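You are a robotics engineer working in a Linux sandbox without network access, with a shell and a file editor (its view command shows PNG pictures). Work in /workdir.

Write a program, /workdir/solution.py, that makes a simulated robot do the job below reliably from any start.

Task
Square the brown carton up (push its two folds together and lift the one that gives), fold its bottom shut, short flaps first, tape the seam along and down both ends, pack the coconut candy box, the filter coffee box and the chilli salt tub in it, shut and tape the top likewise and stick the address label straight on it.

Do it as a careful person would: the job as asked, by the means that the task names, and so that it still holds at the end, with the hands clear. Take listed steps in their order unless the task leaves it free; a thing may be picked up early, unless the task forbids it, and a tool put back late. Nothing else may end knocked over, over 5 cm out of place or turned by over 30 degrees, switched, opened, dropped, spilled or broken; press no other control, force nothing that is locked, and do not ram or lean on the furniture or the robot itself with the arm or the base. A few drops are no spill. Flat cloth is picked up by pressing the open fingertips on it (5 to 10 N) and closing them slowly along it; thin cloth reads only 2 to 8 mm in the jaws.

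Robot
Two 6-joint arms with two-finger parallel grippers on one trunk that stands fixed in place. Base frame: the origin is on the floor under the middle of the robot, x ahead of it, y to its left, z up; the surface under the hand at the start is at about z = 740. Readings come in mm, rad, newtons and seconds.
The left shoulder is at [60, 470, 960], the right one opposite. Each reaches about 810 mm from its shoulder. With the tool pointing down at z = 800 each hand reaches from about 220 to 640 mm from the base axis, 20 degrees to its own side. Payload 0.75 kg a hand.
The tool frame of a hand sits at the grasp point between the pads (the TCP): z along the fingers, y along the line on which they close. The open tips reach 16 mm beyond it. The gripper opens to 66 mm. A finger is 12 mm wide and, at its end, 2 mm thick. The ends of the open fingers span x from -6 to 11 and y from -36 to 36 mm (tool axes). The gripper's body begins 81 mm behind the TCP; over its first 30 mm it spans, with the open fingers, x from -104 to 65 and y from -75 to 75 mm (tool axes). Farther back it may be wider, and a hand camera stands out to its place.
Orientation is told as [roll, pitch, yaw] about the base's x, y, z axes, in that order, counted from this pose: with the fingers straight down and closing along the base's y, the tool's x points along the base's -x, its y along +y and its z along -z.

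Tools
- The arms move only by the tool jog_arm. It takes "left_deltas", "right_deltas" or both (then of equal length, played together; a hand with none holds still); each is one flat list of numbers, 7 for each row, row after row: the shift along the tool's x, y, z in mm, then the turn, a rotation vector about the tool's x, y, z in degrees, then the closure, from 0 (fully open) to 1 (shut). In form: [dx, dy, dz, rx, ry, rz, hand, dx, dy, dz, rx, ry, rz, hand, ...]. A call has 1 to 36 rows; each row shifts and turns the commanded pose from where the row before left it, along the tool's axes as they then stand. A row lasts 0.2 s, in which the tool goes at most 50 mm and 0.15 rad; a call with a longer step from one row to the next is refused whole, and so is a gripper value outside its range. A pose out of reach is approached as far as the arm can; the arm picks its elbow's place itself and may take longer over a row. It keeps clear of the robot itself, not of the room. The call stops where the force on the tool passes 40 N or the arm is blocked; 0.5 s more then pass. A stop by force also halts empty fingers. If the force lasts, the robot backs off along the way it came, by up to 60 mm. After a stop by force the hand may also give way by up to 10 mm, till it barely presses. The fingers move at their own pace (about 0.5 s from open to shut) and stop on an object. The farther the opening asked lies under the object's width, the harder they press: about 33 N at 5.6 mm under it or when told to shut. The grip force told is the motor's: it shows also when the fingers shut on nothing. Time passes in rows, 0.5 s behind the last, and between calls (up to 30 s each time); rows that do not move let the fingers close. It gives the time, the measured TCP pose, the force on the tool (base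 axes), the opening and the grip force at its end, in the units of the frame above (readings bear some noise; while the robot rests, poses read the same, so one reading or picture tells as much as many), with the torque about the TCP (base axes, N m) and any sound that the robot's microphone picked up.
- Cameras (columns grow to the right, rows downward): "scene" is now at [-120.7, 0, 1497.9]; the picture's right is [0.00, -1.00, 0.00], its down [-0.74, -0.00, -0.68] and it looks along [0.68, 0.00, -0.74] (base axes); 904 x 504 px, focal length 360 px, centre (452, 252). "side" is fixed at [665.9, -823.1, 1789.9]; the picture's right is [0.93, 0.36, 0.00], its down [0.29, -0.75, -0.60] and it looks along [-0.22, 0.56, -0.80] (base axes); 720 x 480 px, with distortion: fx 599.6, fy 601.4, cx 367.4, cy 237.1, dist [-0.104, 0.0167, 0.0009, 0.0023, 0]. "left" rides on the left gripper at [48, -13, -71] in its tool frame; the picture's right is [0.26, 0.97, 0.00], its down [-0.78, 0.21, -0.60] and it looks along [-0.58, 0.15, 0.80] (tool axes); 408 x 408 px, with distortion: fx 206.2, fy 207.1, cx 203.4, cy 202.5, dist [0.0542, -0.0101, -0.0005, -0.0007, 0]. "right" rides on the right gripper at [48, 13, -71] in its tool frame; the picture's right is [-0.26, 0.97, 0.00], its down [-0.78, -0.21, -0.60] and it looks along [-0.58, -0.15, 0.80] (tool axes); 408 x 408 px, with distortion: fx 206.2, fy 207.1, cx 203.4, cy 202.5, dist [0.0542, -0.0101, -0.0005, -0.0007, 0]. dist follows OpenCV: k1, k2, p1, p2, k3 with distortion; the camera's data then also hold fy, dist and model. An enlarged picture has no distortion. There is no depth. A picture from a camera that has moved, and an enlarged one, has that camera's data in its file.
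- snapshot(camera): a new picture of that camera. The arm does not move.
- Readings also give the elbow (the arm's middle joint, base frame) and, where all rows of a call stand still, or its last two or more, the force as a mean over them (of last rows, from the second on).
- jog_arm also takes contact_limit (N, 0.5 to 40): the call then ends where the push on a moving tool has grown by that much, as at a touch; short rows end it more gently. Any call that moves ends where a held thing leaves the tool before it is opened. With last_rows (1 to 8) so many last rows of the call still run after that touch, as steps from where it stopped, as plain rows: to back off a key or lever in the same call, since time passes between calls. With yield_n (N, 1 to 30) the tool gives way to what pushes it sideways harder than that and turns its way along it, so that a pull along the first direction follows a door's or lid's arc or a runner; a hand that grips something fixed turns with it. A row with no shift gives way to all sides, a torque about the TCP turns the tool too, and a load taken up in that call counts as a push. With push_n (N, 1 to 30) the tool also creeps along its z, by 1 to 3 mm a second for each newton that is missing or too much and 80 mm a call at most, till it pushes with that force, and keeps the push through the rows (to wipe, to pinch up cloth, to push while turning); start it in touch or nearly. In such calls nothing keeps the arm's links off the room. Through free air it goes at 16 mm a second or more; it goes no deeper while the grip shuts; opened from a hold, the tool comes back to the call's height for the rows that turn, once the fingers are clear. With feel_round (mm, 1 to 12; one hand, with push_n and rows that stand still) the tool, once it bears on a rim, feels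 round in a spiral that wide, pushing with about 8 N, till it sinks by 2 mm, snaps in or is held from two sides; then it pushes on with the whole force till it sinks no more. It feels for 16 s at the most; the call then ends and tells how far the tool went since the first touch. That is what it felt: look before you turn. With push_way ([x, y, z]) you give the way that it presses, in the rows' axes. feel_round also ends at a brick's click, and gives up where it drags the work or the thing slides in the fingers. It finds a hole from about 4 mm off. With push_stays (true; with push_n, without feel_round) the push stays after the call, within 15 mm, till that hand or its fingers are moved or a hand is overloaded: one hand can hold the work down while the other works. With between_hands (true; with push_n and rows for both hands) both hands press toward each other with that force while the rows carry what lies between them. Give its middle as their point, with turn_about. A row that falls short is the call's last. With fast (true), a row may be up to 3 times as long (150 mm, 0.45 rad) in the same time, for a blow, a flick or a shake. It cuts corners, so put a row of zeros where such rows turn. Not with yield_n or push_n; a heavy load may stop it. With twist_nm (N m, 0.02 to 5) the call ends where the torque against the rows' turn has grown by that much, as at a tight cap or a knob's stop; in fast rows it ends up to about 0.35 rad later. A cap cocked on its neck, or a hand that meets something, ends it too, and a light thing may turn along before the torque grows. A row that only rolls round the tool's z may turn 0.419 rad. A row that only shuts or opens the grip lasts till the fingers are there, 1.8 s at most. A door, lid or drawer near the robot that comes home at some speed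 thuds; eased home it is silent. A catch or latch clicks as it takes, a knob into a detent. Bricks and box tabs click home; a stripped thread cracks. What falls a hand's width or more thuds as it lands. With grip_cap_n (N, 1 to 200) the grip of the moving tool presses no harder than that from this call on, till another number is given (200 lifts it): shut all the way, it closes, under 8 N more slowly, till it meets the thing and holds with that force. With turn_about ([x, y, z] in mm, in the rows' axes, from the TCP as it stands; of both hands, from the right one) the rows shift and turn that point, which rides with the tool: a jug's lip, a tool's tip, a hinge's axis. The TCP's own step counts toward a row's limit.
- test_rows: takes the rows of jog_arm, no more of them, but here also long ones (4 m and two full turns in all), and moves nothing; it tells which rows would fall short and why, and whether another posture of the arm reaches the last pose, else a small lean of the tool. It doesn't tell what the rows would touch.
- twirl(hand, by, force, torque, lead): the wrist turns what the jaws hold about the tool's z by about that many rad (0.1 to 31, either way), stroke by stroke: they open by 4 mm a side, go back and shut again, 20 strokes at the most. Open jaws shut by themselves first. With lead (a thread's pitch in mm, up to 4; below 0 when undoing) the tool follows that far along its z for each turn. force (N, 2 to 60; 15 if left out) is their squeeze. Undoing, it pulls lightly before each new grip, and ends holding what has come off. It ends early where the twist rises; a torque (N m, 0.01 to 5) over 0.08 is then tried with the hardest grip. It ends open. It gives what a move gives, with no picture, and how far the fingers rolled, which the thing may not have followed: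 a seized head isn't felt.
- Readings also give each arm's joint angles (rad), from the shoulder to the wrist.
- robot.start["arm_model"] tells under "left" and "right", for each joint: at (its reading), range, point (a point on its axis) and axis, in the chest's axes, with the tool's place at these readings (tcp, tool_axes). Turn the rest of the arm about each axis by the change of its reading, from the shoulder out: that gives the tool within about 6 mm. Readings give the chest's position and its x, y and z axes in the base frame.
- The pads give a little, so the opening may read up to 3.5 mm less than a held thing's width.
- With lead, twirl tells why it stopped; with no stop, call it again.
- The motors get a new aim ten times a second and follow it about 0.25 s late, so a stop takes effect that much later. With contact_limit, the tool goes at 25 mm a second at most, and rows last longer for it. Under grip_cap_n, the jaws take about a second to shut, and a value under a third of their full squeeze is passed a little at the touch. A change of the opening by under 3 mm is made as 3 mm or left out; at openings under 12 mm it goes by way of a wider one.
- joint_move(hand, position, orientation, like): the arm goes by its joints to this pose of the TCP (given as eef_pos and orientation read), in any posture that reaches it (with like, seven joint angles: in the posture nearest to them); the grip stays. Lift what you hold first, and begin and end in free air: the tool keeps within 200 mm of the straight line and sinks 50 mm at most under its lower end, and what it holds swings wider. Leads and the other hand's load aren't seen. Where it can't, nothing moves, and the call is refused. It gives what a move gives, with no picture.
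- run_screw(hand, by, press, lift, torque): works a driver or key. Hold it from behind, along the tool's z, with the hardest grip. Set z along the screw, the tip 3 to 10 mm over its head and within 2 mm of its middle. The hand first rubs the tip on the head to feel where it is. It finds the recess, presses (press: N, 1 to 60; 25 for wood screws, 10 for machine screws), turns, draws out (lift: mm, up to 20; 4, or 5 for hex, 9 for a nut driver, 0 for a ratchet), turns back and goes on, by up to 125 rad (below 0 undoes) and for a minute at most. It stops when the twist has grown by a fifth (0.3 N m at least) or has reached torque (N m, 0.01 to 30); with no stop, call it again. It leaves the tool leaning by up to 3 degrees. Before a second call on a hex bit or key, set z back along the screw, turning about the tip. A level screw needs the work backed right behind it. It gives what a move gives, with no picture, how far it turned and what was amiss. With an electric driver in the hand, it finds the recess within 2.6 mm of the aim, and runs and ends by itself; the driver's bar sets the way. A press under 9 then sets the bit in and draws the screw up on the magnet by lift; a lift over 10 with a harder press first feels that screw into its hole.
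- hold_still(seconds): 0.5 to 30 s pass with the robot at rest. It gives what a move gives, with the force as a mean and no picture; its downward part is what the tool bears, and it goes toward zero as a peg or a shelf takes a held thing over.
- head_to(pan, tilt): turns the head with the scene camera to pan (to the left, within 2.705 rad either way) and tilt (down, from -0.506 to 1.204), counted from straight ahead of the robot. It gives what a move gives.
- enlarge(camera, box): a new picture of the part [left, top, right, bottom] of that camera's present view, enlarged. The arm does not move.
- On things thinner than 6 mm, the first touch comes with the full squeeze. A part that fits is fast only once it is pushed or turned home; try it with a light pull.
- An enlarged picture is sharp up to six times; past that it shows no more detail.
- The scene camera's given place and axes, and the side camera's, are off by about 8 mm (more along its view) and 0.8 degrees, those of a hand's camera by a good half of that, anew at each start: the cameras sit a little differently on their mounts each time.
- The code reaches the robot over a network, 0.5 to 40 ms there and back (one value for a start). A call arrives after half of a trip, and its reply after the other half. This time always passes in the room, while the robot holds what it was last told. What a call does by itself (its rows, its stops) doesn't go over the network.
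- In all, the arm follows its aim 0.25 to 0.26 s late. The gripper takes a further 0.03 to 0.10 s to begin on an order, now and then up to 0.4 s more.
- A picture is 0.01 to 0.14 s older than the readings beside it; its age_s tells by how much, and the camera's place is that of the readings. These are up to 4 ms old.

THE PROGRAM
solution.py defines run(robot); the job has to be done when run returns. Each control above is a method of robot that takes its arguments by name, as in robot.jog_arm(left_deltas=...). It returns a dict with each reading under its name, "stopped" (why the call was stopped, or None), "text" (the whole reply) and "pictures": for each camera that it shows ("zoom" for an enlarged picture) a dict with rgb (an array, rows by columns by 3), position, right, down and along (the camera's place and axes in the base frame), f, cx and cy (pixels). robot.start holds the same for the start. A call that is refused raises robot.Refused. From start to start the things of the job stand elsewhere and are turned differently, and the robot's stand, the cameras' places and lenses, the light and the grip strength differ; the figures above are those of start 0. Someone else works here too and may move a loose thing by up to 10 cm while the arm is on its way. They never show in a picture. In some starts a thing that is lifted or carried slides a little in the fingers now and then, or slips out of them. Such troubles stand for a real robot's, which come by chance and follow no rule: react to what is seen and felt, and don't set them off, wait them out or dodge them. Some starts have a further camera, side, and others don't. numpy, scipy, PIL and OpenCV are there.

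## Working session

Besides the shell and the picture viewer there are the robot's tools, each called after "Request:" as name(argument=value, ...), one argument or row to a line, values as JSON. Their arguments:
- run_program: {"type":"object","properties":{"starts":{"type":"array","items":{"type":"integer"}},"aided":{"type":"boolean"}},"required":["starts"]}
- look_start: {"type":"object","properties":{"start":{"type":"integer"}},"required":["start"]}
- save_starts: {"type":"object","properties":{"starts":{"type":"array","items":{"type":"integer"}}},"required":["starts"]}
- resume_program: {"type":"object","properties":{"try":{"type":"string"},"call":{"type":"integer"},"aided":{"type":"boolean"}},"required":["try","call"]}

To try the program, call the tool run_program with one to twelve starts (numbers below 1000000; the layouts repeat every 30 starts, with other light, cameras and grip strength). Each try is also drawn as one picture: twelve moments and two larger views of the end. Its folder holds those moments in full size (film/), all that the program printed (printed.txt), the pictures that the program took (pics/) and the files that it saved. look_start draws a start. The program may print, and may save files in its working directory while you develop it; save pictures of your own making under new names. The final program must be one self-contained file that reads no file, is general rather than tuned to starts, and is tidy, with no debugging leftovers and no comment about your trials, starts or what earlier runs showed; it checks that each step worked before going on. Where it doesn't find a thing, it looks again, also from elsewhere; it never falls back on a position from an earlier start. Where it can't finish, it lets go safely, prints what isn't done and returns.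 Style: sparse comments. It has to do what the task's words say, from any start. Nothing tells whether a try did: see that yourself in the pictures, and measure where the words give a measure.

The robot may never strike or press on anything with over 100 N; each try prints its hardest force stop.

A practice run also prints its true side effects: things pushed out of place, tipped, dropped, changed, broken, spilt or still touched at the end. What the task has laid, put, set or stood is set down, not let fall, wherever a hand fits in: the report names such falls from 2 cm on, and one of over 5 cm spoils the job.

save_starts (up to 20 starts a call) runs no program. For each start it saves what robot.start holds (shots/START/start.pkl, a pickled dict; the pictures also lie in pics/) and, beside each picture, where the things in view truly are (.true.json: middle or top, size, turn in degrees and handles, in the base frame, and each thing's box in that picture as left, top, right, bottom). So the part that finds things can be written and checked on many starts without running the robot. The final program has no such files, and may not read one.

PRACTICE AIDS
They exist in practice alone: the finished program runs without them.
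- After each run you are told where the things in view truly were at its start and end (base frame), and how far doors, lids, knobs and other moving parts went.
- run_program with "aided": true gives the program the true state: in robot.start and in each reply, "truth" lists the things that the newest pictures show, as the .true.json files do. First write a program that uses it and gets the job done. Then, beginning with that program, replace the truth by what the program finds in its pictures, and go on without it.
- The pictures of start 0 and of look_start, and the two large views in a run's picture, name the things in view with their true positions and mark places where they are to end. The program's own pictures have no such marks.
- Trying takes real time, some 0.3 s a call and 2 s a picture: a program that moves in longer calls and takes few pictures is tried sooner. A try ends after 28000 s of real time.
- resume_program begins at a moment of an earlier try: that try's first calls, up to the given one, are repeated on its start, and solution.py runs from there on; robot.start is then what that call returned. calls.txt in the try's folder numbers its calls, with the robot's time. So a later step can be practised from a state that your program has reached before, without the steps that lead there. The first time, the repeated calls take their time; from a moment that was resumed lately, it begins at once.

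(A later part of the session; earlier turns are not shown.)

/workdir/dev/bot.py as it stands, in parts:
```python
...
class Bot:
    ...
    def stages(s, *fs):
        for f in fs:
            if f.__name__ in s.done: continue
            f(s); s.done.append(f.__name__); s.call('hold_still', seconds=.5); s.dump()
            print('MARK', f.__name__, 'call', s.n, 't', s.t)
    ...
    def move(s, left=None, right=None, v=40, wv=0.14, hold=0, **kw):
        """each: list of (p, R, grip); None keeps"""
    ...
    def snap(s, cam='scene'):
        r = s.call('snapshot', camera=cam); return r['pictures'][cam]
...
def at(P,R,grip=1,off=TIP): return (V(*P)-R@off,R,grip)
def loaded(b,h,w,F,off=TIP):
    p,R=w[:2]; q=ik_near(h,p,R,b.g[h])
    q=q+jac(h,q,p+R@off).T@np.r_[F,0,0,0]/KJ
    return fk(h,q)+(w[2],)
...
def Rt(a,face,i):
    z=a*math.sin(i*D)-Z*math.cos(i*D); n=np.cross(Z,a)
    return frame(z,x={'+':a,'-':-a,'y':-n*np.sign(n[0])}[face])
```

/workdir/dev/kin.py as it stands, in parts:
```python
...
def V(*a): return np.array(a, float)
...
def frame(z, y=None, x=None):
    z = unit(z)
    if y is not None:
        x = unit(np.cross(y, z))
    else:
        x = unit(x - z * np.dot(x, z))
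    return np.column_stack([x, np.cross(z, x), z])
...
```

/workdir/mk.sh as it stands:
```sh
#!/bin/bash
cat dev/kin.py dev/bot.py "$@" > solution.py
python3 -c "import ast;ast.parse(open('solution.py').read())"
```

Request:
resume_program(
  try="runs/022_start14",
  call=13,
  aided=true,
)

```text
start 14: the program ran to its end; ended at 40 s after 27 calls; force stops 1, the hardest at 43 N; side effects: none; picture: runs/023_start14/film.png
truly, at the start (base frame, mm): brown carton middle [400.0, -70.0, 742.0], turned -90.0 degrees; coconut candy box middle [340.0, 151.0, 757.0], turned -47.0 degrees; brown carton inside top [355.0, -70.0, 823.0], turned -90.0 degrees; filter coffee box middle [300.0, 336.0, 760.0], turned 100.0 degrees; chilli salt tub middle [428.0, 280.0, 763.0], turned 5.0 degrees; address label middle [505.0, 210.0, 815.0], turned -90.0 degrees; brown carton left bottom flap middle [313.0, -40.0, 748.0], turned to 0.0 degrees (shut 90.0, open 0.0); brown carton front bottom flap middle [309.0, -70.0, 742.0], turned to 0.0 degrees (shut 90.0, open 0.0); brown carton left wall middle [400.0, -40.0, 748.0], turned to 2.0 degrees (shut 90.0, open 0.0); brown carton back bottom flap middle [309.0, -230.0, 751.0], turned to 0.0 degrees (shut 90.0, open 0.0); brown carton back wall middle [400.0, -230.0, 751.0], turned to 178.0 degrees (shut 90.0, open 0.0); brown carton right bottom flap middle [313.0, -260.0, 745.0], turned to -0.0 degrees (shut 90.0, open 0.0); brown carton left top flap middle [487.0, -40.0, 748.0], turned to 0.0 degrees (shut 90.0, open 0.0); brown carton front top flap middle [491.0, -70.0, 742.0], turned to 0.0 degrees (shut 90.0, open 0.0); brown carton right wall middle [400.0, -260.0, 745.0], turned to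 2.0 degrees (shut 90.0, open 0.0); brown carton back top flap middle [491.0, -230.0, 751.0], turned to 0.0 degrees (shut 90.0, open 0.0)
truly, at the end (base frame, mm): brown carton middle [409.0, 74.0, 784.0], turned -91.0 degrees; coconut candy box middle [339.0, 153.0, 757.0], turned -47.0 degrees; brown carton inside top [363.0, 43.0, 860.0], turned -91.0 degrees; filter coffee box middle [300.0, 336.0, 760.0], turned 100.0 degrees; chilli salt tub middle [428.0, 280.0, 763.0], turned 5.0 degrees; address label middle [505.0, 210.0, 815.0], turned -90.0 degrees; brown carton left wall middle [409.0, 95.0, 831.0], turned to 22.7 degrees (shut 90.0, open 0.0); brown carton left bottom flap middle [321.0, 96.0, 831.0], turned to 0.0 degrees (shut 90.0, open 0.0); brown carton left top flap middle [496.0, 93.0, 831.0], turned to 0.2 degrees (shut 90.0, open 0.0); brown carton front bottom flap middle [317.0, 75.0, 785.0], turned to 0.5 degrees (shut 90.0, open 0.0); brown carton back wall middle [406.0, -87.0, 788.0], turned to 157.3 degrees (shut 90.0, open 0.0); brown carton front top flap middle [500.0, 73.0, 785.0], turned to 0.2 degrees (shut 90.0, open 0.0); label feeder middle [531.0, 210.0, 777.0], turned -90.0 degrees; brown carton back top flap middle [497.0, -89.0, 788.0], turned to 0.3 degrees (shut 90.0, open 0.0); brown carton back bottom flap middle [315.0, -86.0, 788.0], turned to -0.0 degrees (shut 90.0, open 0.0); brown carton right wall middle [406.0, -108.0, 742.0], turned to 22.7 degrees (shut 90.0, open 0.0)
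truly, parts that move: brown carton left bottom flap turns from 90 (shut) to 0 (open) degrees: 0 at the start, 0 to 0 on the way, 0 at the end; brown carton front bottom flap turns from 90 (shut) to 0 (open) degrees: 0 at the start, 0 to 0.5 on the way, 0.5 at the end; brown carton left wall turns from 90 (shut) to 0 (open) degrees: 2 at the start, 2 to 76.4 on the way, 22.7 at the end; brown carton back bottom flap turns from 90 (shut) to 0 (open) degrees: 0 at the start, 0 to 0 on the way, -0 at the end; brown carton back wall turns from 90 (shut) to 0 (open) degrees: 178 at the start, 103.6 to 178 on the way, 157.3 at the end; brown carton right bottom flap turns from 90 (shut) to 0 (open) degrees: -0 at the start, -0 to 1.1 on the way, 1.1 at the end; brown carton left top flap turns from 90 (shut) to 0 (open) degrees: 0 at the start, 0 to 0.2 on the way, 0.2 at the end; brown carton front top flap turns from 90 (shut) to 0 (open) degrees: 0 at the start, 0 to 0.2 on the way, 0.2 at the end
restored ../022_start14/state.pkl 13 ['crack']
45 Fr -1 Ft 6 dr 0.0 [-3. -6. -7.]   ang bbf=0 btf=0 bw=136 fbf=0 ftf=0 lbf=0 ltf=0 lw=44 rbf=-0 rtf=-0 rw=44 | C [404.0, -74.0, 743.0] {'yaw': -90.0, 'tilt': 0}
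58 Fr 1 Ft 7 dr -1.8 [ -2.  -7. -10.]   ang bbf=0 btf=0 bw=123 fbf=0 ftf=0 lbf=0 ltf=0 lw=57 rbf=-0 rtf=-0 rw=57 | C [404.0, -74.0, 742.0] {'yaw': -90.0, 'tilt': 0}
70 Fr 6 Ft 8 dr -3.2 [ -0. -10. -11.]   ang bbf=0 btf=0 bw=113 fbf=0 ftf=0 lbf=0 ltf=0 lw=67 rbf=-0 rtf=-0 rw=67 | C [405.0, -73.0, 742.0] {'yaw': -89.0, 'tilt': 0}
80 Fr 6 Ft 8 dr -4.3 [ -1. -11.  -9.]   ang bbf=0 btf=0 bw=104 fbf=0 ftf=0 lbf=0 ltf=0 lw=76 rbf=-0 rtf=-0 rw=76 | C [405.0, -73.0, 742.0] {'yaw': -89.0, 'tilt': 0}
88 Fr 5 Ft 9 dr -6.1 [ -2. -12. -11.]   ang bbf=0 btf=0 bw=106 fbf=0 ftf=0 lbf=0 ltf=0 lw=74 rbf=-0 rtf=-0 rw=74 | C [402.0, -50.0, 742.0] {'yaw': -89.0, 'tilt': 0}
98 Fr -1 Ft 7 dr -9.4 [ -5. -12. -17.]   ang bbf=0 btf=0 bw=121 fbf=0 ftf=0 lbf=0 ltf=0 lw=59 rbf=-0 rtf=-0 rw=59 | C [405.0, 61.0, 846.0] {'yaw': -88.0, 'tilt': 31}
108 Fr -1 Ft 5 dr -12.1 [ -5.  -9. -15.]   ang bbf=-0 btf=0 bw=157 fbf=0 ftf=0 lbf=0 ltf=0 lw=23 rbf=1 rtf=1 rw=23 | C [409.0, 74.0, 784.0] {'yaw': -91.0, 'tilt': 23}
118 Fr -1 Ft 5 dr -14.2 [ -3. -11. -11.]   ang bbf=-0 btf=0 bw=157 fbf=0 ftf=0 lbf=0 ltf=0 lw=23 rbf=1 rtf=1 rw=23 | C [409.0, 74.0, 784.0] {'yaw': -91.0, 'tilt': 23}
126 Fr -2 Ft 6 dr -16.3 [ -2. -10. -11.]   ang bbf=-0 btf=0 bw=157 fbf=0 ftf=0 lbf=0 ltf=0 lw=23 rbf=1 rtf=1 rw=23 | C [409.0, 74.0, 784.0] {'yaw': -91.0, 'tilt': 23}
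   ang bbf=-0 btf=0 bw=157 fbf=0 ftf=0 lbf=0 ltf=0 lw=23 rbf=1 rtf=1 rw=23 | C [409.0, 74.0, 784.0] {'yaw': -91.0, 'tilt': 23}
   ang bbf=-0 btf=0 bw=157 fbf=0 ftf=0 lbf=0 ltf=0 lw=23 rbf=1 rtf=1 rw=23 | C [409.0, 74.0, 784.0] {'yaw': -91.0, 'tilt': 23}
MARK overfold call 40 t 39.6
```

```bash
cd /workdir; cat > dev/e6.py <<'E'
def law(b):
    Lp,Rp,a,RL=b.sq; B=Rp-a*164+Z*3; n=np.cross(Z,a); w=40
    def pose(th,i,dr=0):
        R=frame(-a*math.cos(i*D)-Z*math.sin(i*D),x=-n); t=max(th,i)*D
        s2=w*math.cos(i*D)/math.sin(t); e=a*math.cos(th*D)+Z*math.sin(th*D)
        off=V(3,-w/2,16)+R.T@(a*math.cos(t)+Z*math.sin(t))*s2
        return at(B+e*(163+dr)+Z*3,R,1-w/66,off),off,e
    p,off,e=pose(b.T['left wall']['now'],62)
    b.move(right=(p[0]+a*30+Z*15,)+p[1:]); b.move(right=p,v=15)
    def go(ths,f=4,dr=-2):
        L=[];R=[]
        for th in ths:
            p,off,e=pose(th,55,dr); t=np.cross(n,e)*np.sign(np.cross(n,e)@-a)
            L.append(loaded(b,'left',at(Lp-Z*4,Rt(a,'y',max(24,min(50,th-48)))),a*f)); R.append(loaded(b,'right',p,t*f*.7-e*4,off))
        b.move(left=L,right=R,v=15); b.snap('scene'); print(ths[-1],'F',b.F['left'].round(),b.F['right'].round(),b.T['left wall']['now'],b.T['brown carton']['centre'],b.T['brown carton']['tilt'])
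    go((45,60,72))
    for top in (84,92,100,108):
        go((60,72,84,top)); go((top-10,75),0,0); go((60,),0,5); go((45,),0,5)
        if b.T['left wall']['now']>70: break
def run(robot):
    b=Bot(robot); b.stages(crack,law)
E
./mk.sh dev/s1.py dev/e6.py
```

```text
(no output)
```

Request:
run_program(
  starts=[16],
  aided=true,
)

```text
start 16: the program ran to its end; ended at 57 s after 52 calls; force stops 1, the hardest at 46 N; side effects: parcel right is still touched; picture: runs/024_start16/film.png
truly, at the start (base frame, mm): brown carton middle [450.0, -120.0, 742.0], turned -90.0 degrees; coconut candy box middle [414.0, 209.0, 757.0], turned 0.0 degrees; brown carton inside top [405.0, -120.0, 823.0], turned -90.0 degrees; filter coffee box middle [431.0, 281.0, 760.0], turned 179.0 degrees; chilli salt tub middle [314.0, 302.0, 763.0], turned 32.0 degrees; address label middle [555.0, 160.0, 815.0], turned -90.0 degrees; brown carton left bottom flap middle [363.0, -90.0, 748.0], turned to 0.0 degrees (shut 90.0, open 0.0); brown carton front bottom flap middle [359.0, -120.0, 742.0], turned to 0.0 degrees (shut 90.0, open 0.0); brown carton left wall middle [450.0, -90.0, 748.0], turned to 2.0 degrees (shut 90.0, open 0.0); brown carton back bottom flap middle [359.0, -280.0, 751.0], turned to 0.0 degrees (shut 90.0, open 0.0); brown carton left top flap middle [537.0, -90.0, 748.0], turned to 0.0 degrees (shut 90.0, open 0.0); brown carton back wall middle [450.0, -280.0, 751.0], turned to 178.0 degrees (shut 90.0, open 0.0); brown carton right bottom flap middle [363.0, -310.0, 745.0], turned to -0.0 degrees (shut 90.0, open 0.0); brown carton front top flap middle [541.0, -120.0, 742.0], turned to 0.0 degrees (shut 90.0, open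 0.0); label feeder middle [581.0, 160.0, 777.0], turned -90.0 degrees; brown carton right wall middle [450.0, -310.0, 745.0], turned to 2.0 degrees (shut 90.0, open 0.0)
truly, at the end (base frame, mm): brown carton middle [471.0, -124.0, 742.0], turned -96.0 degrees; coconut candy box middle [414.0, 209.0, 757.0], turned 0.0 degrees; brown carton inside top [427.0, -120.0, 823.0], turned -96.0 degrees; filter coffee box middle [431.0, 281.0, 760.0], turned 179.0 degrees; chilli salt tub middle [314.0, 302.0, 763.0], turned 32.0 degrees; address label middle [555.0, 160.0, 815.0], turned -90.0 degrees; brown carton left wall middle [480.0, -47.0, 817.0], turned to 65.1 degrees (shut 90.0, open 0.0); brown carton right wall middle [456.0, -269.0, 816.0], turned to 65.1 degrees (shut 90.0, open 0.0); brown carton back wall middle [464.0, -191.0, 891.0], turned to 114.9 degrees (shut 90.0, open 0.0); brown carton left bottom flap middle [393.0, -38.0, 817.0], turned to -0.0 degrees (shut 90.0, open 0.0); brown carton right bottom flap middle [369.0, -260.0, 815.0], turned to -0.0 degrees (shut 90.0, open 0.0); brown carton back bottom flap middle [373.0, -182.0, 891.0], turned to 0.0 degrees (shut 90.0, open 0.0); brown carton right top flap middle [543.0, -278.0, 815.0], turned to -0.0 degrees (shut 90.0, open 0.0); brown carton left top flap middle [567.0, -56.0, 817.0], turned to -0.0 degrees (shut 90.0, open 0.0); brown carton front bottom flap middle [381.0, -115.0, 742.0], turned to 0.1 degrees (shut 90.0, open 0.0); brown carton back top flap middle [555.0, -201.0, 891.0], turned to 0.0 degrees (shut 90.0, open 0.0)
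truly, parts that move: brown carton left bottom flap turns from 90 (shut) to 0 (open) degrees: 0 at the start, 0 to 0 on the way, -0 at the end; brown carton front bottom flap turns from 90 (shut) to 0 (open) degrees: 0 at the start, 0 to 0.2 on the way, 0.1 at the end; brown carton left wall turns from 90 (shut) to 0 (open) degrees: 2 at the start, 2 to 130.7 on the way, 65.1 at the end; brown carton back bottom flap turns from 90 (shut) to 0 (open) degrees: 0 at the start, 0 to 0 on the way, 0 at the end; brown carton left top flap turns from 90 (shut) to 0 (open) degrees: 0 at the start, 0 to 0 on the way, -0 at the end; brown carton back wall turns from 90 (shut) to 0 (open) degrees: 178 at the start, 49.3 to 178 on the way, 114.9 at the end; brown carton right bottom flap turns from 90 (shut) to 0 (open) degrees: -0 at the start, -0 to -0 on the way, -0 at the end; brown carton front top flap turns from 90 (shut) to 0 (open) degrees: 0 at the start, 0 to 0.1 on the way, 0.1 at the end
sweeps 2
   ang bbf=-0 btf=-0 bw=111 fbf=0 ftf=0 lbf=-0 ltf=-0 lw=70 rbf=-0 rtf=-0 rw=69 | C [451.0, -121.0, 743.0] {'yaw': -91.0, 'tilt': 0}
   ang bbf=-0 btf=-0 bw=160 fbf=0 ftf=0 lbf=-0 ltf=-0 lw=20 rbf=-0 rtf=-0 rw=20 | C [452.0, -120.0, 742.0] {'yaw': -90.0, 'tilt': 0}
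MARK crack call 15 t 22.9
72 F [7. 0. 6.] [ -7. -12.  23.] 71.0 [455.0, -117.0, 743.0] 0
84 F [5. 4. 5.] [-5. -6. 19.] 85.7 [455.0, -117.0, 743.0] 1
75 F [-6.  8.  5.] [ 2. -4. 21.] 76.7 [455.0, -117.0, 742.0] 0
60 F [-5. 10.  9.] [ 5. -6. 14.] 59.9 [455.0, -116.0, 742.0] 0
45 F [-4.  8.  8.] [ 5. -9. 11.] 42.8 [454.0, -115.0, 742.0] 0
92 F [5. 1. 2.] [-4. -3. 17.] 95.6 [455.0, -118.0, 744.0] 1
75 F [-9. 11.  5.] [ 3. -4. 24.] 78.8 [455.0, -118.0, 742.0] 0
60 F [-8. 12.  6.] [-3. -9. 16.] 59.1 [456.0, -116.0, 742.0] 0
45 F [-5. 10.  7.] [ 2. -9. 11.] 42.6 [456.0, -115.0, 742.0] 0
100 F [ 5. -0.  7.] [-4. -3. 17.] 106.6 [456.0, -124.0, 750.0] 4
75 F [-8. 11.  6.] [ 1.  1. 24.] 83.5 [456.0, -125.0, 742.0] 0
60 F [-10.  13.   5.] [ 1. -7. 16.] 60.0 [459.0, -115.0, 742.0] 0
45 F [-9. 12.  7.] [ 3. -9. 12.] 42.5 [459.0, -114.0, 742.0] 0
108 F [ 5. -2.  6.] [-0.  0.  5.] 130.7 [452.0, -159.0, 757.0] 8
75 F [-9. 11.  5.] [5. 4. 7.] 98.0 [452.0, -155.0, 742.0] 0
60 F [-9. 11.  3.] [-1.  2. 18.] 88.4 [452.0, -155.0, 742.0] 0
STOPPED 50 stopped in row 3 (right hand): the force on the tool passed its limit at 46 N (the readings are from after the stop); the commanded pose is now the measured one
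45 F [-1.  0.  0.] [-0.  1. -6.] 65.0 [471.0, -125.0, 742.0] 0
MARK law call 52 t 57.1
```

```bash
cd /workdir; cat > dev/e6.py <<'E'
def law(b):
    Lp,Rp,a,RL=b.sq; n=np.cross(Z,a); w=40
    for top in (78,88,96,104):
        C=V(*b.T['brown carton']['centre']); B=C+a*110+Z*5; Lp=V(*(C-a*113)[:2],Lp[2])
        def pose(th,i,dr=0):
            R=frame(-a*math.cos(i*D)-Z*math.sin(i*D),x=-n); t=max(th,i)*D
            s2=w*math.cos(i*D)/math.sin(t); e=a*math.cos(th*D)+Z*math.sin(th*D)
            off=V(3,-w/2,16)+R.T@(a*math.cos(t)+Z*math.sin(t))*s2
            return at(B+e*(163+dr)+Z*3,R,1-w/66,off),off,e
        th0=b.T['left wall']['now']; p,off,e=pose(th0,62)
        b.move(left=at(Lp-a*5-Z*4,RL),right=(p[0]+a*30+Z*15,)+p[1:]); b.move(right=p,v=15)
        L=[];R=[]
        for th in np.linspace(th0,top,6)[1:]:
            p,off,e=pose(th,55,2); t=np.cross(n,e)*np.sign(np.cross(n,e)@-a)
            L.append(loaded(b,'left',at(Lp-Z*4,Rt(a,'y',max(24,min(50,th-48)))),a*4)); R.append(loaded(b,'right',p,t*3,off))
        b.move(left=L,right=R,v=15); b.snap('scene'); print(top,'F',b.F['left'].round(),b.F['right'].round(),b.T['left wall']['now'],b.T['brown carton']['centre'],b.T['brown carton']['tilt'])
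        b.move(right=[pose(top-20,55,10)[0],pose(top-35,55,30)[0],pose(top-45,55,70)[0]],v=15)
        b.snap('scene'); print('   rest',b.T['left wall']['now'],b.T['brown carton']['centre'])
        if b.T['left wall']['now']>80: break
def run(robot):
    b=Bot(robot); b.stages(crack,law)
E
./mk.sh dev/s1.py dev/e6.py
```

```text
(no output)
```

Request:
resume_program(
  try="runs/024_start16",
  call=15,
  aided=true,
)

```text
start 16: the program ran to its end; ended at 61 s after 25 calls; force stops 0; side effects: parcel left is still touched; picture: runs/025_start16/film.png
truly, at the start (base frame, mm): brown carton middle [450.0, -120.0, 742.0], turned -90.0 degrees; coconut candy box middle [414.0, 209.0, 757.0], turned 0.0 degrees; brown carton inside top [405.0, -120.0, 823.0], turned -90.0 degrees; filter coffee box middle [431.0, 281.0, 760.0], turned 179.0 degrees; chilli salt tub middle [314.0, 302.0, 763.0], turned 32.0 degrees; address label middle [555.0, 160.0, 815.0], turned -90.0 degrees; brown carton left bottom flap middle [363.0, -90.0, 748.0], turned to 0.0 degrees (shut 90.0, open 0.0); brown carton front bottom flap middle [359.0, -120.0, 742.0], turned to 0.0 degrees (shut 90.0, open 0.0); brown carton left wall middle [450.0, -90.0, 748.0], turned to 2.0 degrees (shut 90.0, open 0.0); brown carton back bottom flap middle [359.0, -280.0, 751.0], turned to 0.0 degrees (shut 90.0, open 0.0); brown carton left top flap middle [537.0, -90.0, 748.0], turned to 0.0 degrees (shut 90.0, open 0.0); brown carton back wall middle [450.0, -280.0, 751.0], turned to 178.0 degrees (shut 90.0, open 0.0); brown carton right bottom flap middle [363.0, -310.0, 745.0], turned to -0.0 degrees (shut 90.0, open 0.0); brown carton front top flap middle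 [541.0, -120.0, 742.0], turned to 0.0 degrees (shut 90.0, open 0.0); label feeder middle [581.0, 160.0, 777.0], turned -90.0 degrees; brown carton right wall middle [450.0, -310.0, 745.0], turned to 2.0 degrees (shut 90.0, open 0.0)
truly, at the end (base frame, mm): brown carton middle [450.0, -140.0, 742.0], turned -90.0 degrees; coconut candy box middle [414.0, 209.0, 757.0], turned 0.0 degrees; brown carton inside top [406.0, -140.0, 823.0], turned -90.0 degrees; filter coffee box middle [431.0, 281.0, 760.0], turned 179.0 degrees; chilli salt tub middle [314.0, 302.0, 763.0], turned 32.0 degrees; address label middle [555.0, 160.0, 815.0], turned -90.0 degrees; brown carton left wall middle [451.0, -89.0, 798.0], turned to 41.2 degrees (shut 90.0, open 0.0); brown carton left top flap middle [538.0, -90.0, 798.0], turned to -0.0 degrees (shut 90.0, open 0.0); brown carton back wall middle [449.0, -261.0, 851.0], turned to 138.8 degrees (shut 90.0, open 0.0); brown carton left bottom flap middle [363.0, -89.0, 798.0], turned to -0.0 degrees (shut 90.0, open 0.0); brown carton back bottom flap middle [358.0, -260.0, 851.0], turned to 0.0 degrees (shut 90.0, open 0.0); brown carton right wall middle [449.0, -312.0, 795.0], turned to 41.2 degrees (shut 90.0, open 0.0); brown carton front top flap middle [542.0, -141.0, 742.0], turned to 0.1 degrees (shut 90.0, open 0.0); brown carton back top flap middle [541.0, -262.0, 851.0], turned to 0.0 degrees (shut 90.0, open 0.0); brown carton front bottom flap middle [359.0, -140.0, 742.0], turned to 0.9 degrees (shut 90.0, open 0.0); brown carton right bottom flap middle [361.0, -311.0, 795.0], turned to -0.1 degrees (shut 90.0, open 0.0)
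truly, parts that move: brown carton left bottom flap turns from 90 (shut) to 0 (open) degrees: 0 at the start, 0 to 0 on the way, -0 at the end; brown carton front bottom flap turns from 90 (shut) to 0 (open) degrees: 0 at the start, 0 to 0.9 on the way, 0.9 at the end; brown carton left wall turns from 90 (shut) to 0 (open) degrees: 2 at the start, 2 to 104.3 on the way, 41.2 at the end; brown carton back bottom flap turns from 90 (shut) to 0 (open) degrees: 0 at the start, 0 to 0 on the way, 0 at the end; brown carton left top flap turns from 90 (shut) to 0 (open) degrees: 0 at the start, 0 to 0 on the way, -0 at the end; brown carton back wall turns from 90 (shut) to 0 (open) degrees: 178 at the start, 75.7 to 178 on the way, 138.8 at the end; brown carton right bottom flap turns from 90 (shut) to 0 (open) degrees: -0 at the start, -0.1 to -0 on the way, -0.1 at the end; brown carton front top flap turns from 90 (shut) to 0 (open) degrees: 0 at the start, 0 to 0.1 on the way, 0.1 at the end
restored ../024_start16/state.pkl 15 ['crack']
78 F [5. 2. 6.] [-2. -5. -0.] 76.8 [451.0, -119.0, 743.0] 1
   rest 22.2 [447.0, -127.0, 742.0]
88 F [ 4. -1. -0.] [-9. -6. -0.] 90.7 [449.0, -127.0, 744.0] 1
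   rest 28.6 [447.0, -131.0, 742.0]
96 F [ 3. -1.  2.] [-9. -5. -0.] 100.4 [448.0, -135.0, 746.0] 1
   rest 36.0 [448.0, -136.0, 742.0]
104 F [-1.  4.  5.] [-10. -10.   3.] 104.3 [450.0, -137.0, 746.0] 2
   rest 41.2 [450.0, -140.0, 742.0]
MARK law call 40 t 61.0
```

```bash
cd /workdir; ls; cat dev/bot.py; cat dev/s1.py; cat dev/e6.py; cat mk.sh
```

```text
dev
fitk.py
mk.sh
mont.py
pics
runs
shots
solution.py
st.py
start0
tab.py
v
import json, time, pickle, glob
from PIL import Image
class Bot:
    def __init__(s, robot):
        s.r = robot; s.n = 0; s.T = {}; s.done = []
        s.p, s.R, s.F, s.g, s.w, s.tq = {}, {}, {}, {}, {}, {}
        s.take(robot.start)
        s.cp = dict(s.p); s.cR = dict(s.R)
        s.grip = {h: (0. if s.w[h] > 60 else 1.) for h in SH}
        s.cams = {c: {k: (v if k != 'rgb' else np.zeros(v.shape[:2] + (0,))) for k, v in p.items()} for c, p in robot.start.get('pictures', {}).items()}
        if s.t > 0: s.restore()
    def key(s): return (round(s.t, 1), tuple(s.p['left']), tuple(s.p['right']))
    def dump(s):
        with open('state.pkl', 'ab') as f: pickle.dump((s.key(), {k: v for k, v in s.__dict__.items() if k not in ('r', 'last')}), f)
    def restore(s):
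        me = s.key()
        for fn in sorted(glob.glob('../*/state.pkl'), reverse=True):
            hit = None
            with open(fn, 'rb') as f:
                while True:
                    try: k, d = pickle.load(f)
                    except EOFError: break
                    if abs(k[0] - me[0]) < .25 and np.abs(V(*k[1], *k[2]) - V(*me[1], *me[2])).max() < .7: hit = d
            if hit:
                s.__dict__.update(hit); print('restored', fn, s.n, s.done); return
        print('NOT RESTORED'); raise SystemExit
    def stages(s, *fs):
        for f in fs:
            if f.__name__ in s.done: continue
            f(s); s.done.append(f.__name__); s.call('hold_still', seconds=.5); s.dump()
            print('MARK', f.__name__, 'call', s.n, 't', s.t)
    def take(s, r):
        s.last = r
        if r.get('truth'):
            for t in r['truth']: s.T[t['name'].replace('brown carton ', '')] = t
        if 'left_eef_pos' not in r: return r
        s.t = r['time']
        for h in SH:
            s.p[h] = V(*r[h + '_eef_pos']); s.R[h] = from_rpy(r[h + '_orientation'])
            s.F[h] = V(*r[h + '_wrist_force']); s.w[h] = r[h + '_grip_width']; s.tq[h] = V(*r[h + '_torque'])
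            s.g[h] = np.delete(V(*r[h + '_joint angles']), 2) * SG[h]
        return r
    def call(s, name, **k):
        s.n += 1
        return s.take(getattr(s.r, name)(**k))
    def sync(s, h):
        s.cp[h] = s.p[h].copy(); s.cR[h] = s.R[h].copy()
    def show(s, tag='', hands=('left', 'right')):
        print(f'#{s.n} t={s.t:.1f} {tag}', 'STOP ' + str(s.last.get('stopped')) if s.last.get('stopped') else '')
        for h in hands:
            print('   ', h[0], 'p', s.p[h].round(1), 'p-c', (s.p[h] - s.cp[h]).round(1), 'dR', (rlog(s.R[h] @ s.cR[h].T) / D).round(1), 'F', s.F[h].round(1), 'w', s.w[h], 'g', s.g[h])
    def move(s, left=None, right=None, v=40, wv=0.14, hold=0, **kw):
        """each: list of (p, R, grip); None keeps"""
        ways = {h: w for h, w in (('left', left), ('right', right)) if w is not None}
        for h in ways:
            if isinstance(ways[h], tuple): ways[h] = [ways[h]]
        cur = {h: (s.cp[h], s.cR[h], s.grip[h]) for h in ways}
        pts = {h: [] for h in ways}
        for i in range(len(next(iter(ways.values())))):
            nx = {}
            for h in ways:
                w = tuple(ways[h][i]) + (None,) * 3
                nx[h] = tuple(cur[h][k] if w[k] is None else w[k] for k in range(3))
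            n = max(1, max(math.ceil(max(np.linalg.norm(nx[h][0] - cur[h][0]) / v, np.linalg.norm(rlog(cur[h][1].T @ nx[h][1])) / wv) - 1e-6) for h in ways))
            for h in ways:
                a, b = cur[h], nx[h]; w = rlog(a[1].T @ b[1])
                for k in range(1, n + 1):
                    pts[h].append((a[0] + (b[0] - a[0]) * k / n, a[1] @ rv(w * k / n), b[2]))
            cur = nx
        for h in ways: pts[h] += [pts[h][-1]] * hold
        N = len(next(iter(pts.values())))
        for i in range(0, N, 36):
            arg = {}
            for h in ways:
                rows = []
                for p, R, g in pts[h][i:i + 36]:
                    rows += list(s.cR[h].T @ (p - s.cp[h])) + list(rlog(s.cR[h].T @ R) / D) + [g]
                    s.cp[h], s.cR[h], s.grip[h] = p, R, g
                arg[h + '_deltas'] = [float(x) for x in rows]
            r = s.call('jog_arm', **arg, **kw)
            if r['stopped']:
                print('STOPPED', s.n, r['stopped'])
                for h in ways: s.sync(h)
                s.dump()
                return r
            s.dump()
        return r
    def jmove(s, h, p, R, like=None):
        k = {}
        if like is not None: k['like'] = [float(x) for x in np.insert(like * SG[h], 2, 0)]
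        r = s.call('joint_move', hand=h, position=[float(x) for x in p], orientation=[float(x) for x in to_rpy(R)], **k)
        s.cp[h], s.cR[h] = V(*p), R; s.dump()
        return r
    def snap(s, cam='scene'):
        r = s.call('snapshot', camera=cam); return r['pictures'][cam]
    def zoom(s, cam, P, size, name=None):
        c = s.cams[cam]
        u = proj(c, P); d = np.dot(P - c['position'], c['along']); h = c['f'] * size / d / 2
        H, W = c['rgb'].shape[:2]
        a = h * W / H
        box = [max(0, u[0] - a), max(0, u[1] - h), min(W, u[0] + a), min(H, u[1] + h)]
        r = s.call('enlarge', camera=cam, box=[int(x) for x in box])
        z = r['pictures']['zoom']
        if name: Image.fromarray(z['rgb']).save(f'{name}.png')
        return z
    def cams_init(s): pass
    def angles(s):
        print('   ang', ' '.join(f"{''.join(w[0] for w in k.split())}={t['now']:.0f}" for k, t in sorted(s.T.items()) if 'now' in t), '| C', s.T['brown carton']['centre'] if 'brown carton' in s.T else None, {k: s.T['brown carton'][k] for k in ('yaw', 'tilt')} if 'brown carton' in s.T else None)
def proj(c, P):
    d = np.asarray(P, float) - c['position']
    x, y, z = d @ c['right'], d @ c['down'], d @ c['along']
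    x, y = x / z, y / z
    if 'dist' in c:
        k = c['dist']; r2 = x * x + y * y; f = 1 + k[0] * r2 + k[1] * r2 * r2
        x, y = x * f + 2 * k[2] * x * y + k[3] * (r2 + 2 * x * x), y * f + k[2] * (r2 + 2 * y * y) + 2 * k[3] * x * y
    return np.stack([c['cx'] + c['f'] * x, c['cy'] + c.get('fy', c['f']) * y], -1)
from scipy.optimize import least_squares
def gun_true(b):
    g=b.T['red tape gun']; C=V(*g['centre']); H=V(*g['handles'][0])
    h='right'; best=None
    R1=getattr(b,'gunrel',None)
    R1=Rz(g['yaw']*D) if R1 is None else b.R[h]@R1
    def res(w):
        R=rv(w)@R1; hx=math.hypot(R[0,0],R[1,0])
        return np.r_[(R@V(-93.2,-17,0)-(H-C))/.5,(math.acos(np.clip(R[2,2],-1,1))/D-g['tilt'])/.4,hx*((math.atan2(R[1,0],R[0,0])/D-g['yaw']+180)%360-180)/.4,w/.3]
    r=least_squares(res,np.ones(3)*.01); R=rv(r.x)@R1
    b.gunrel=b.R[h].T@R
    return C,R
def gun_show(b,tag=''):
    b.snap(); C,R=gun_true(b); Rt=b.R['right']; P=C+R@V(140,-50,0)
    al=frame(X,y=Y)
    print(f'#{b.n} {tag} roller',P.round(1),'intool',(Rt.T@(P-b.p['right'])).round(1),'rel',(rlog(Rt.T@R@al)/D).round(1),'F',b.F['right'].round(1),'tq',b.tq['right'],'w',b.w['right'])
    return P,R
def tip(P,R): return (V(*P)-R[:,2]*16-R[:,0]*3,R,1)
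def get_gun(b):
    b.move(right=(V(360,-480,950),R0,0))
    b.snap(); b.snap('right'); G=b.T['red tape gun']; Rg=Rz(G['yaw']*D); C=V(*G['centre'])
    P=C+Rg@V(-85,-17,0); R=Rg@Ry(-15*D)@R0
    b.move(right=(P+Z*100,R,0.2)); b.move(right=(P,R,0.2),v=20)
    b.move(right=(b.cp['right']+P-b.p['right'],R,0.2))
    b.move(right=(None,None,1),hold=4); gun_show(b)
    N=C+Rg@V(150,-17,-29)
    b.move(right=[(N+Rg@Ry(a*D)@V(-235,0,29),Rg@Ry(-inc*D)@R0) for a,inc in ((20,15),(40,10),(55,0),(70,0))],v=15,wv=.08)
    b.move(right=(b.cp['right']+Z*60-X*50,),v=15); P,R=gun_show(b)
    for i in range(2):
        d=b.R['right'].T@R[:,0]; a=math.atan2(-d[0],d[2])
        b.move(right=(None,Rg@R0@Ry(-a if i==0 else -a-a0)),wv=.06,hold=2); a0=a; P,R=gun_show(b)
    b.move(right=(None,Rg@R0),wv=.06); return gun_show(b)

KJ=V(80,250,220,50,60,22)
TIP=V(3,0,16)
def at(P,R,grip=1,off=TIP): return (V(*P)-R@off,R,grip)
def loaded(b,h,w,F,off=TIP):
    p,R=w[:2]; q=ik_near(h,p,R,b.g[h])
    q=q+jac(h,q,p+R@off).T@np.r_[F,0,0,0]/KJ
    return fk(h,q)+(w[2],)
def look(b,name=None,P=None,size=420,cams=('scene','side')):
    for c in cams:
        if c in b.cams:
            if name: b.zoom(c,P,size,name+c[1])
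            else: b.snap(c)
    b.angles()
def tipof(b,h,off=TIP): return b.p[h]+b.R[h]@off
def Rt(a,face,i):
    z=a*math.sin(i*D)-Z*math.cos(i*D); n=np.cross(Z,a)
    return frame(z,x={'+':a,'-':-a,'y':-n*np.sign(n[0])}[face])
def crack(b):
    b.snap();C=b.T['brown carton']; a=Rz(C['yaw']*D)@X; O=V(*C['centre'][:2],740)
    Lp=O-a*113; Rp=O+a*274; RL=Rt(a,'y',24); RR=Rt(-a,'-',28)
    b.move(left=at(Lp-a*18+Z*50,RL),right=at(Rp+a*18+Z*50,RR))
    b.move(left=at(Lp-a*18-Z*10,RL),right=at(Rp+a*18-Z*4,RR),v=15)
    Lp[2]=tipof(b,'left')[2]; Rp[2]=tipof(b,'right')[2]
    b.move(left=at(Lp+a*8-Z*6,RL),right=at(Rp-a*8-Z*3,RR),v=10)
    B=Rp-a*164
    def pose(f,th,i,r=164):
        P=B+r*(a*math.cos(th*D)+Z*math.sin(th*D))
        return loaded(b,'left',at(Lp-Z*4,RL),a*f),loaded(b,'right',at(P,Rt(-a,'-',i)),unit(Lp-P)*f)
    def go(ws,**k):
        ws=[pose(*w) for w in ws]; b.move(left=[w[0] for w in ws],right=[w[1] for w in ws],**k)
    go([(10,0,28),(10,12,28)],v=10)
    for k in range(4):
        go([(16+2*k,12,i) for i in (np.linspace(30,4,16)[::1-2*(k%2)])],wv=.05); b.snap('left')
        if b.T['left wall']['now']>8: break
    print('sweeps',k+1)
    go([(12,25,15),(8,40,15),(6,55,15),(5,66,15)],v=15); b.snap(); b.angles()
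    go([(5,55,15),(4,40,15),(3,28,15),(0,24,15,185)],v=15)
    b.move(right=(b.cp['right']+a*20+Z*30,)); b.snap(); b.angles()
    b.sq=(Lp,Rp,a,RL); b.Fmin=0
def overfold(b):
    Lp,Rp,a,RL=b.sq; B=Rp-a*164+Z*3; n=np.cross(Z,a); w=40; th0=b.T['left wall']['now']
    def pose(th,i,dr=0):
        R=frame(-a*math.cos(i*D)-Z*math.sin(i*D),x=-n); t=max(th,i)*D
        s2=w*math.cos(i*D)/math.sin(t); e=a*math.cos(th*D)+Z*math.sin(th*D)
        off=V(3,-w/2,16)+R.T@(a*math.cos(t)+Z*math.sin(t))*s2
        return at(B+e*(163+dr)+Z*3,R,1-w/66,off),off,e
    p,off,e=pose(th0,62)
    b.move(right=(p[0]+a*30+Z*15,)+p[1:]); b.move(right=p,v=15)
    dr=0
    for th,f,fr in ((45,7,0),(58,6,6),(70,5,10),(80,4,10),(88,0,10),(98,0,9),(108,0,7),(118,0,5),(126,0,4)):
        p,off,e=pose(th,55,dr); t=np.cross(n,e)*np.sign(np.cross(n,e)@-a)
        b.move(left=loaded(b,'left',at(Lp-Z*4,Rt(a,'y',max(24,th-50))),a*f) if f else at(Lp-a*20+Z*10,Rt(a,'y',32)) if th==88 else None,right=loaded(b,'right',p,t*2-e*fr,off),v=15)
        Fr=b.F['right']@e; dr+=np.clip((Fr-fr)/3,-4,4) if fr else 0
        b.snap(); print(th,'Fr %.0f Ft %.0f dr %.1f'%(Fr,-b.F['right']@t,dr),(b.p['right']-p[0]).round(),end=''); b.angles()
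        if th==88: b.move(left=at(Lp-a*110+Z*170,Rt(a,'y',35)))
    look(b,'a2',B+Z*80)
    b.move(right=[pose(th,55,dr)[0] for th in (115,100,90)],v=15)
    b.move(right=(b.cp['right']+a*30+Z*40,)); b.snap(); b.angles()
def law(b):
    Lp,Rp,a,RL=b.sq; n=np.cross(Z,a); w=40
    for top in (78,88,96,104):
        C=V(*b.T['brown carton']['centre']); B=C+a*110+Z*5; Lp=V(*(C-a*113)[:2],Lp[2])
        def pose(th,i,dr=0):
            R=frame(-a*math.cos(i*D)-Z*math.sin(i*D),x=-n); t=max(th,i)*D
            s2=w*math.cos(i*D)/math.sin(t); e=a*math.cos(th*D)+Z*math.sin(th*D)
            off=V(3,-w/2,16)+R.T@(a*math.cos(t)+Z*math.sin(t))*s2
            return at(B+e*(163+dr)+Z*3,R,1-w/66,off),off,e
        th0=b.T['left wall']['now']; p,off,e=pose(th0,62)
        b.move(left=at(Lp-a*5-Z*4,RL),right=(p[0]+a*30+Z*15,)+p[1:]); b.move(right=p,v=15)
        L=[];R=[]
        for th in np.linspace(th0,top,6)[1:]:
            p,off,e=pose(th,55,2); t=np.cross(n,e)*np.sign(np.cross(n,e)@-a)
            L.append(loaded(b,'left',at(Lp-Z*4,Rt(a,'y',max(24,min(50,th-48)))),a*4)); R.append(loaded(b,'right',p,t*3,off))
        b.move(left=L,right=R,v=15); b.snap('scene'); print(top,'F',b.F['left'].round(),b.F['right'].round(),b.T['left wall']['now'],b.T['brown carton']['centre'],b.T['brown carton']['tilt'])
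        b.move(right=[pose(top-20,55,10)[0],pose(top-35,55,30)[0],pose(top-45,55,70)[0]],v=15)
        b.snap('scene'); print('   rest',b.T['left wall']['now'],b.T['brown carton']['centre'])
        if b.T['left wall']['now']>80: break
def run(robot):
    b=Bot(robot); b.stages(crack,law)
#!/bin/bash
cat dev/kin.py dev/bot.py "$@" > solution.py
python3 -c "import ast;ast.parse(open('solution.py').read())"
```

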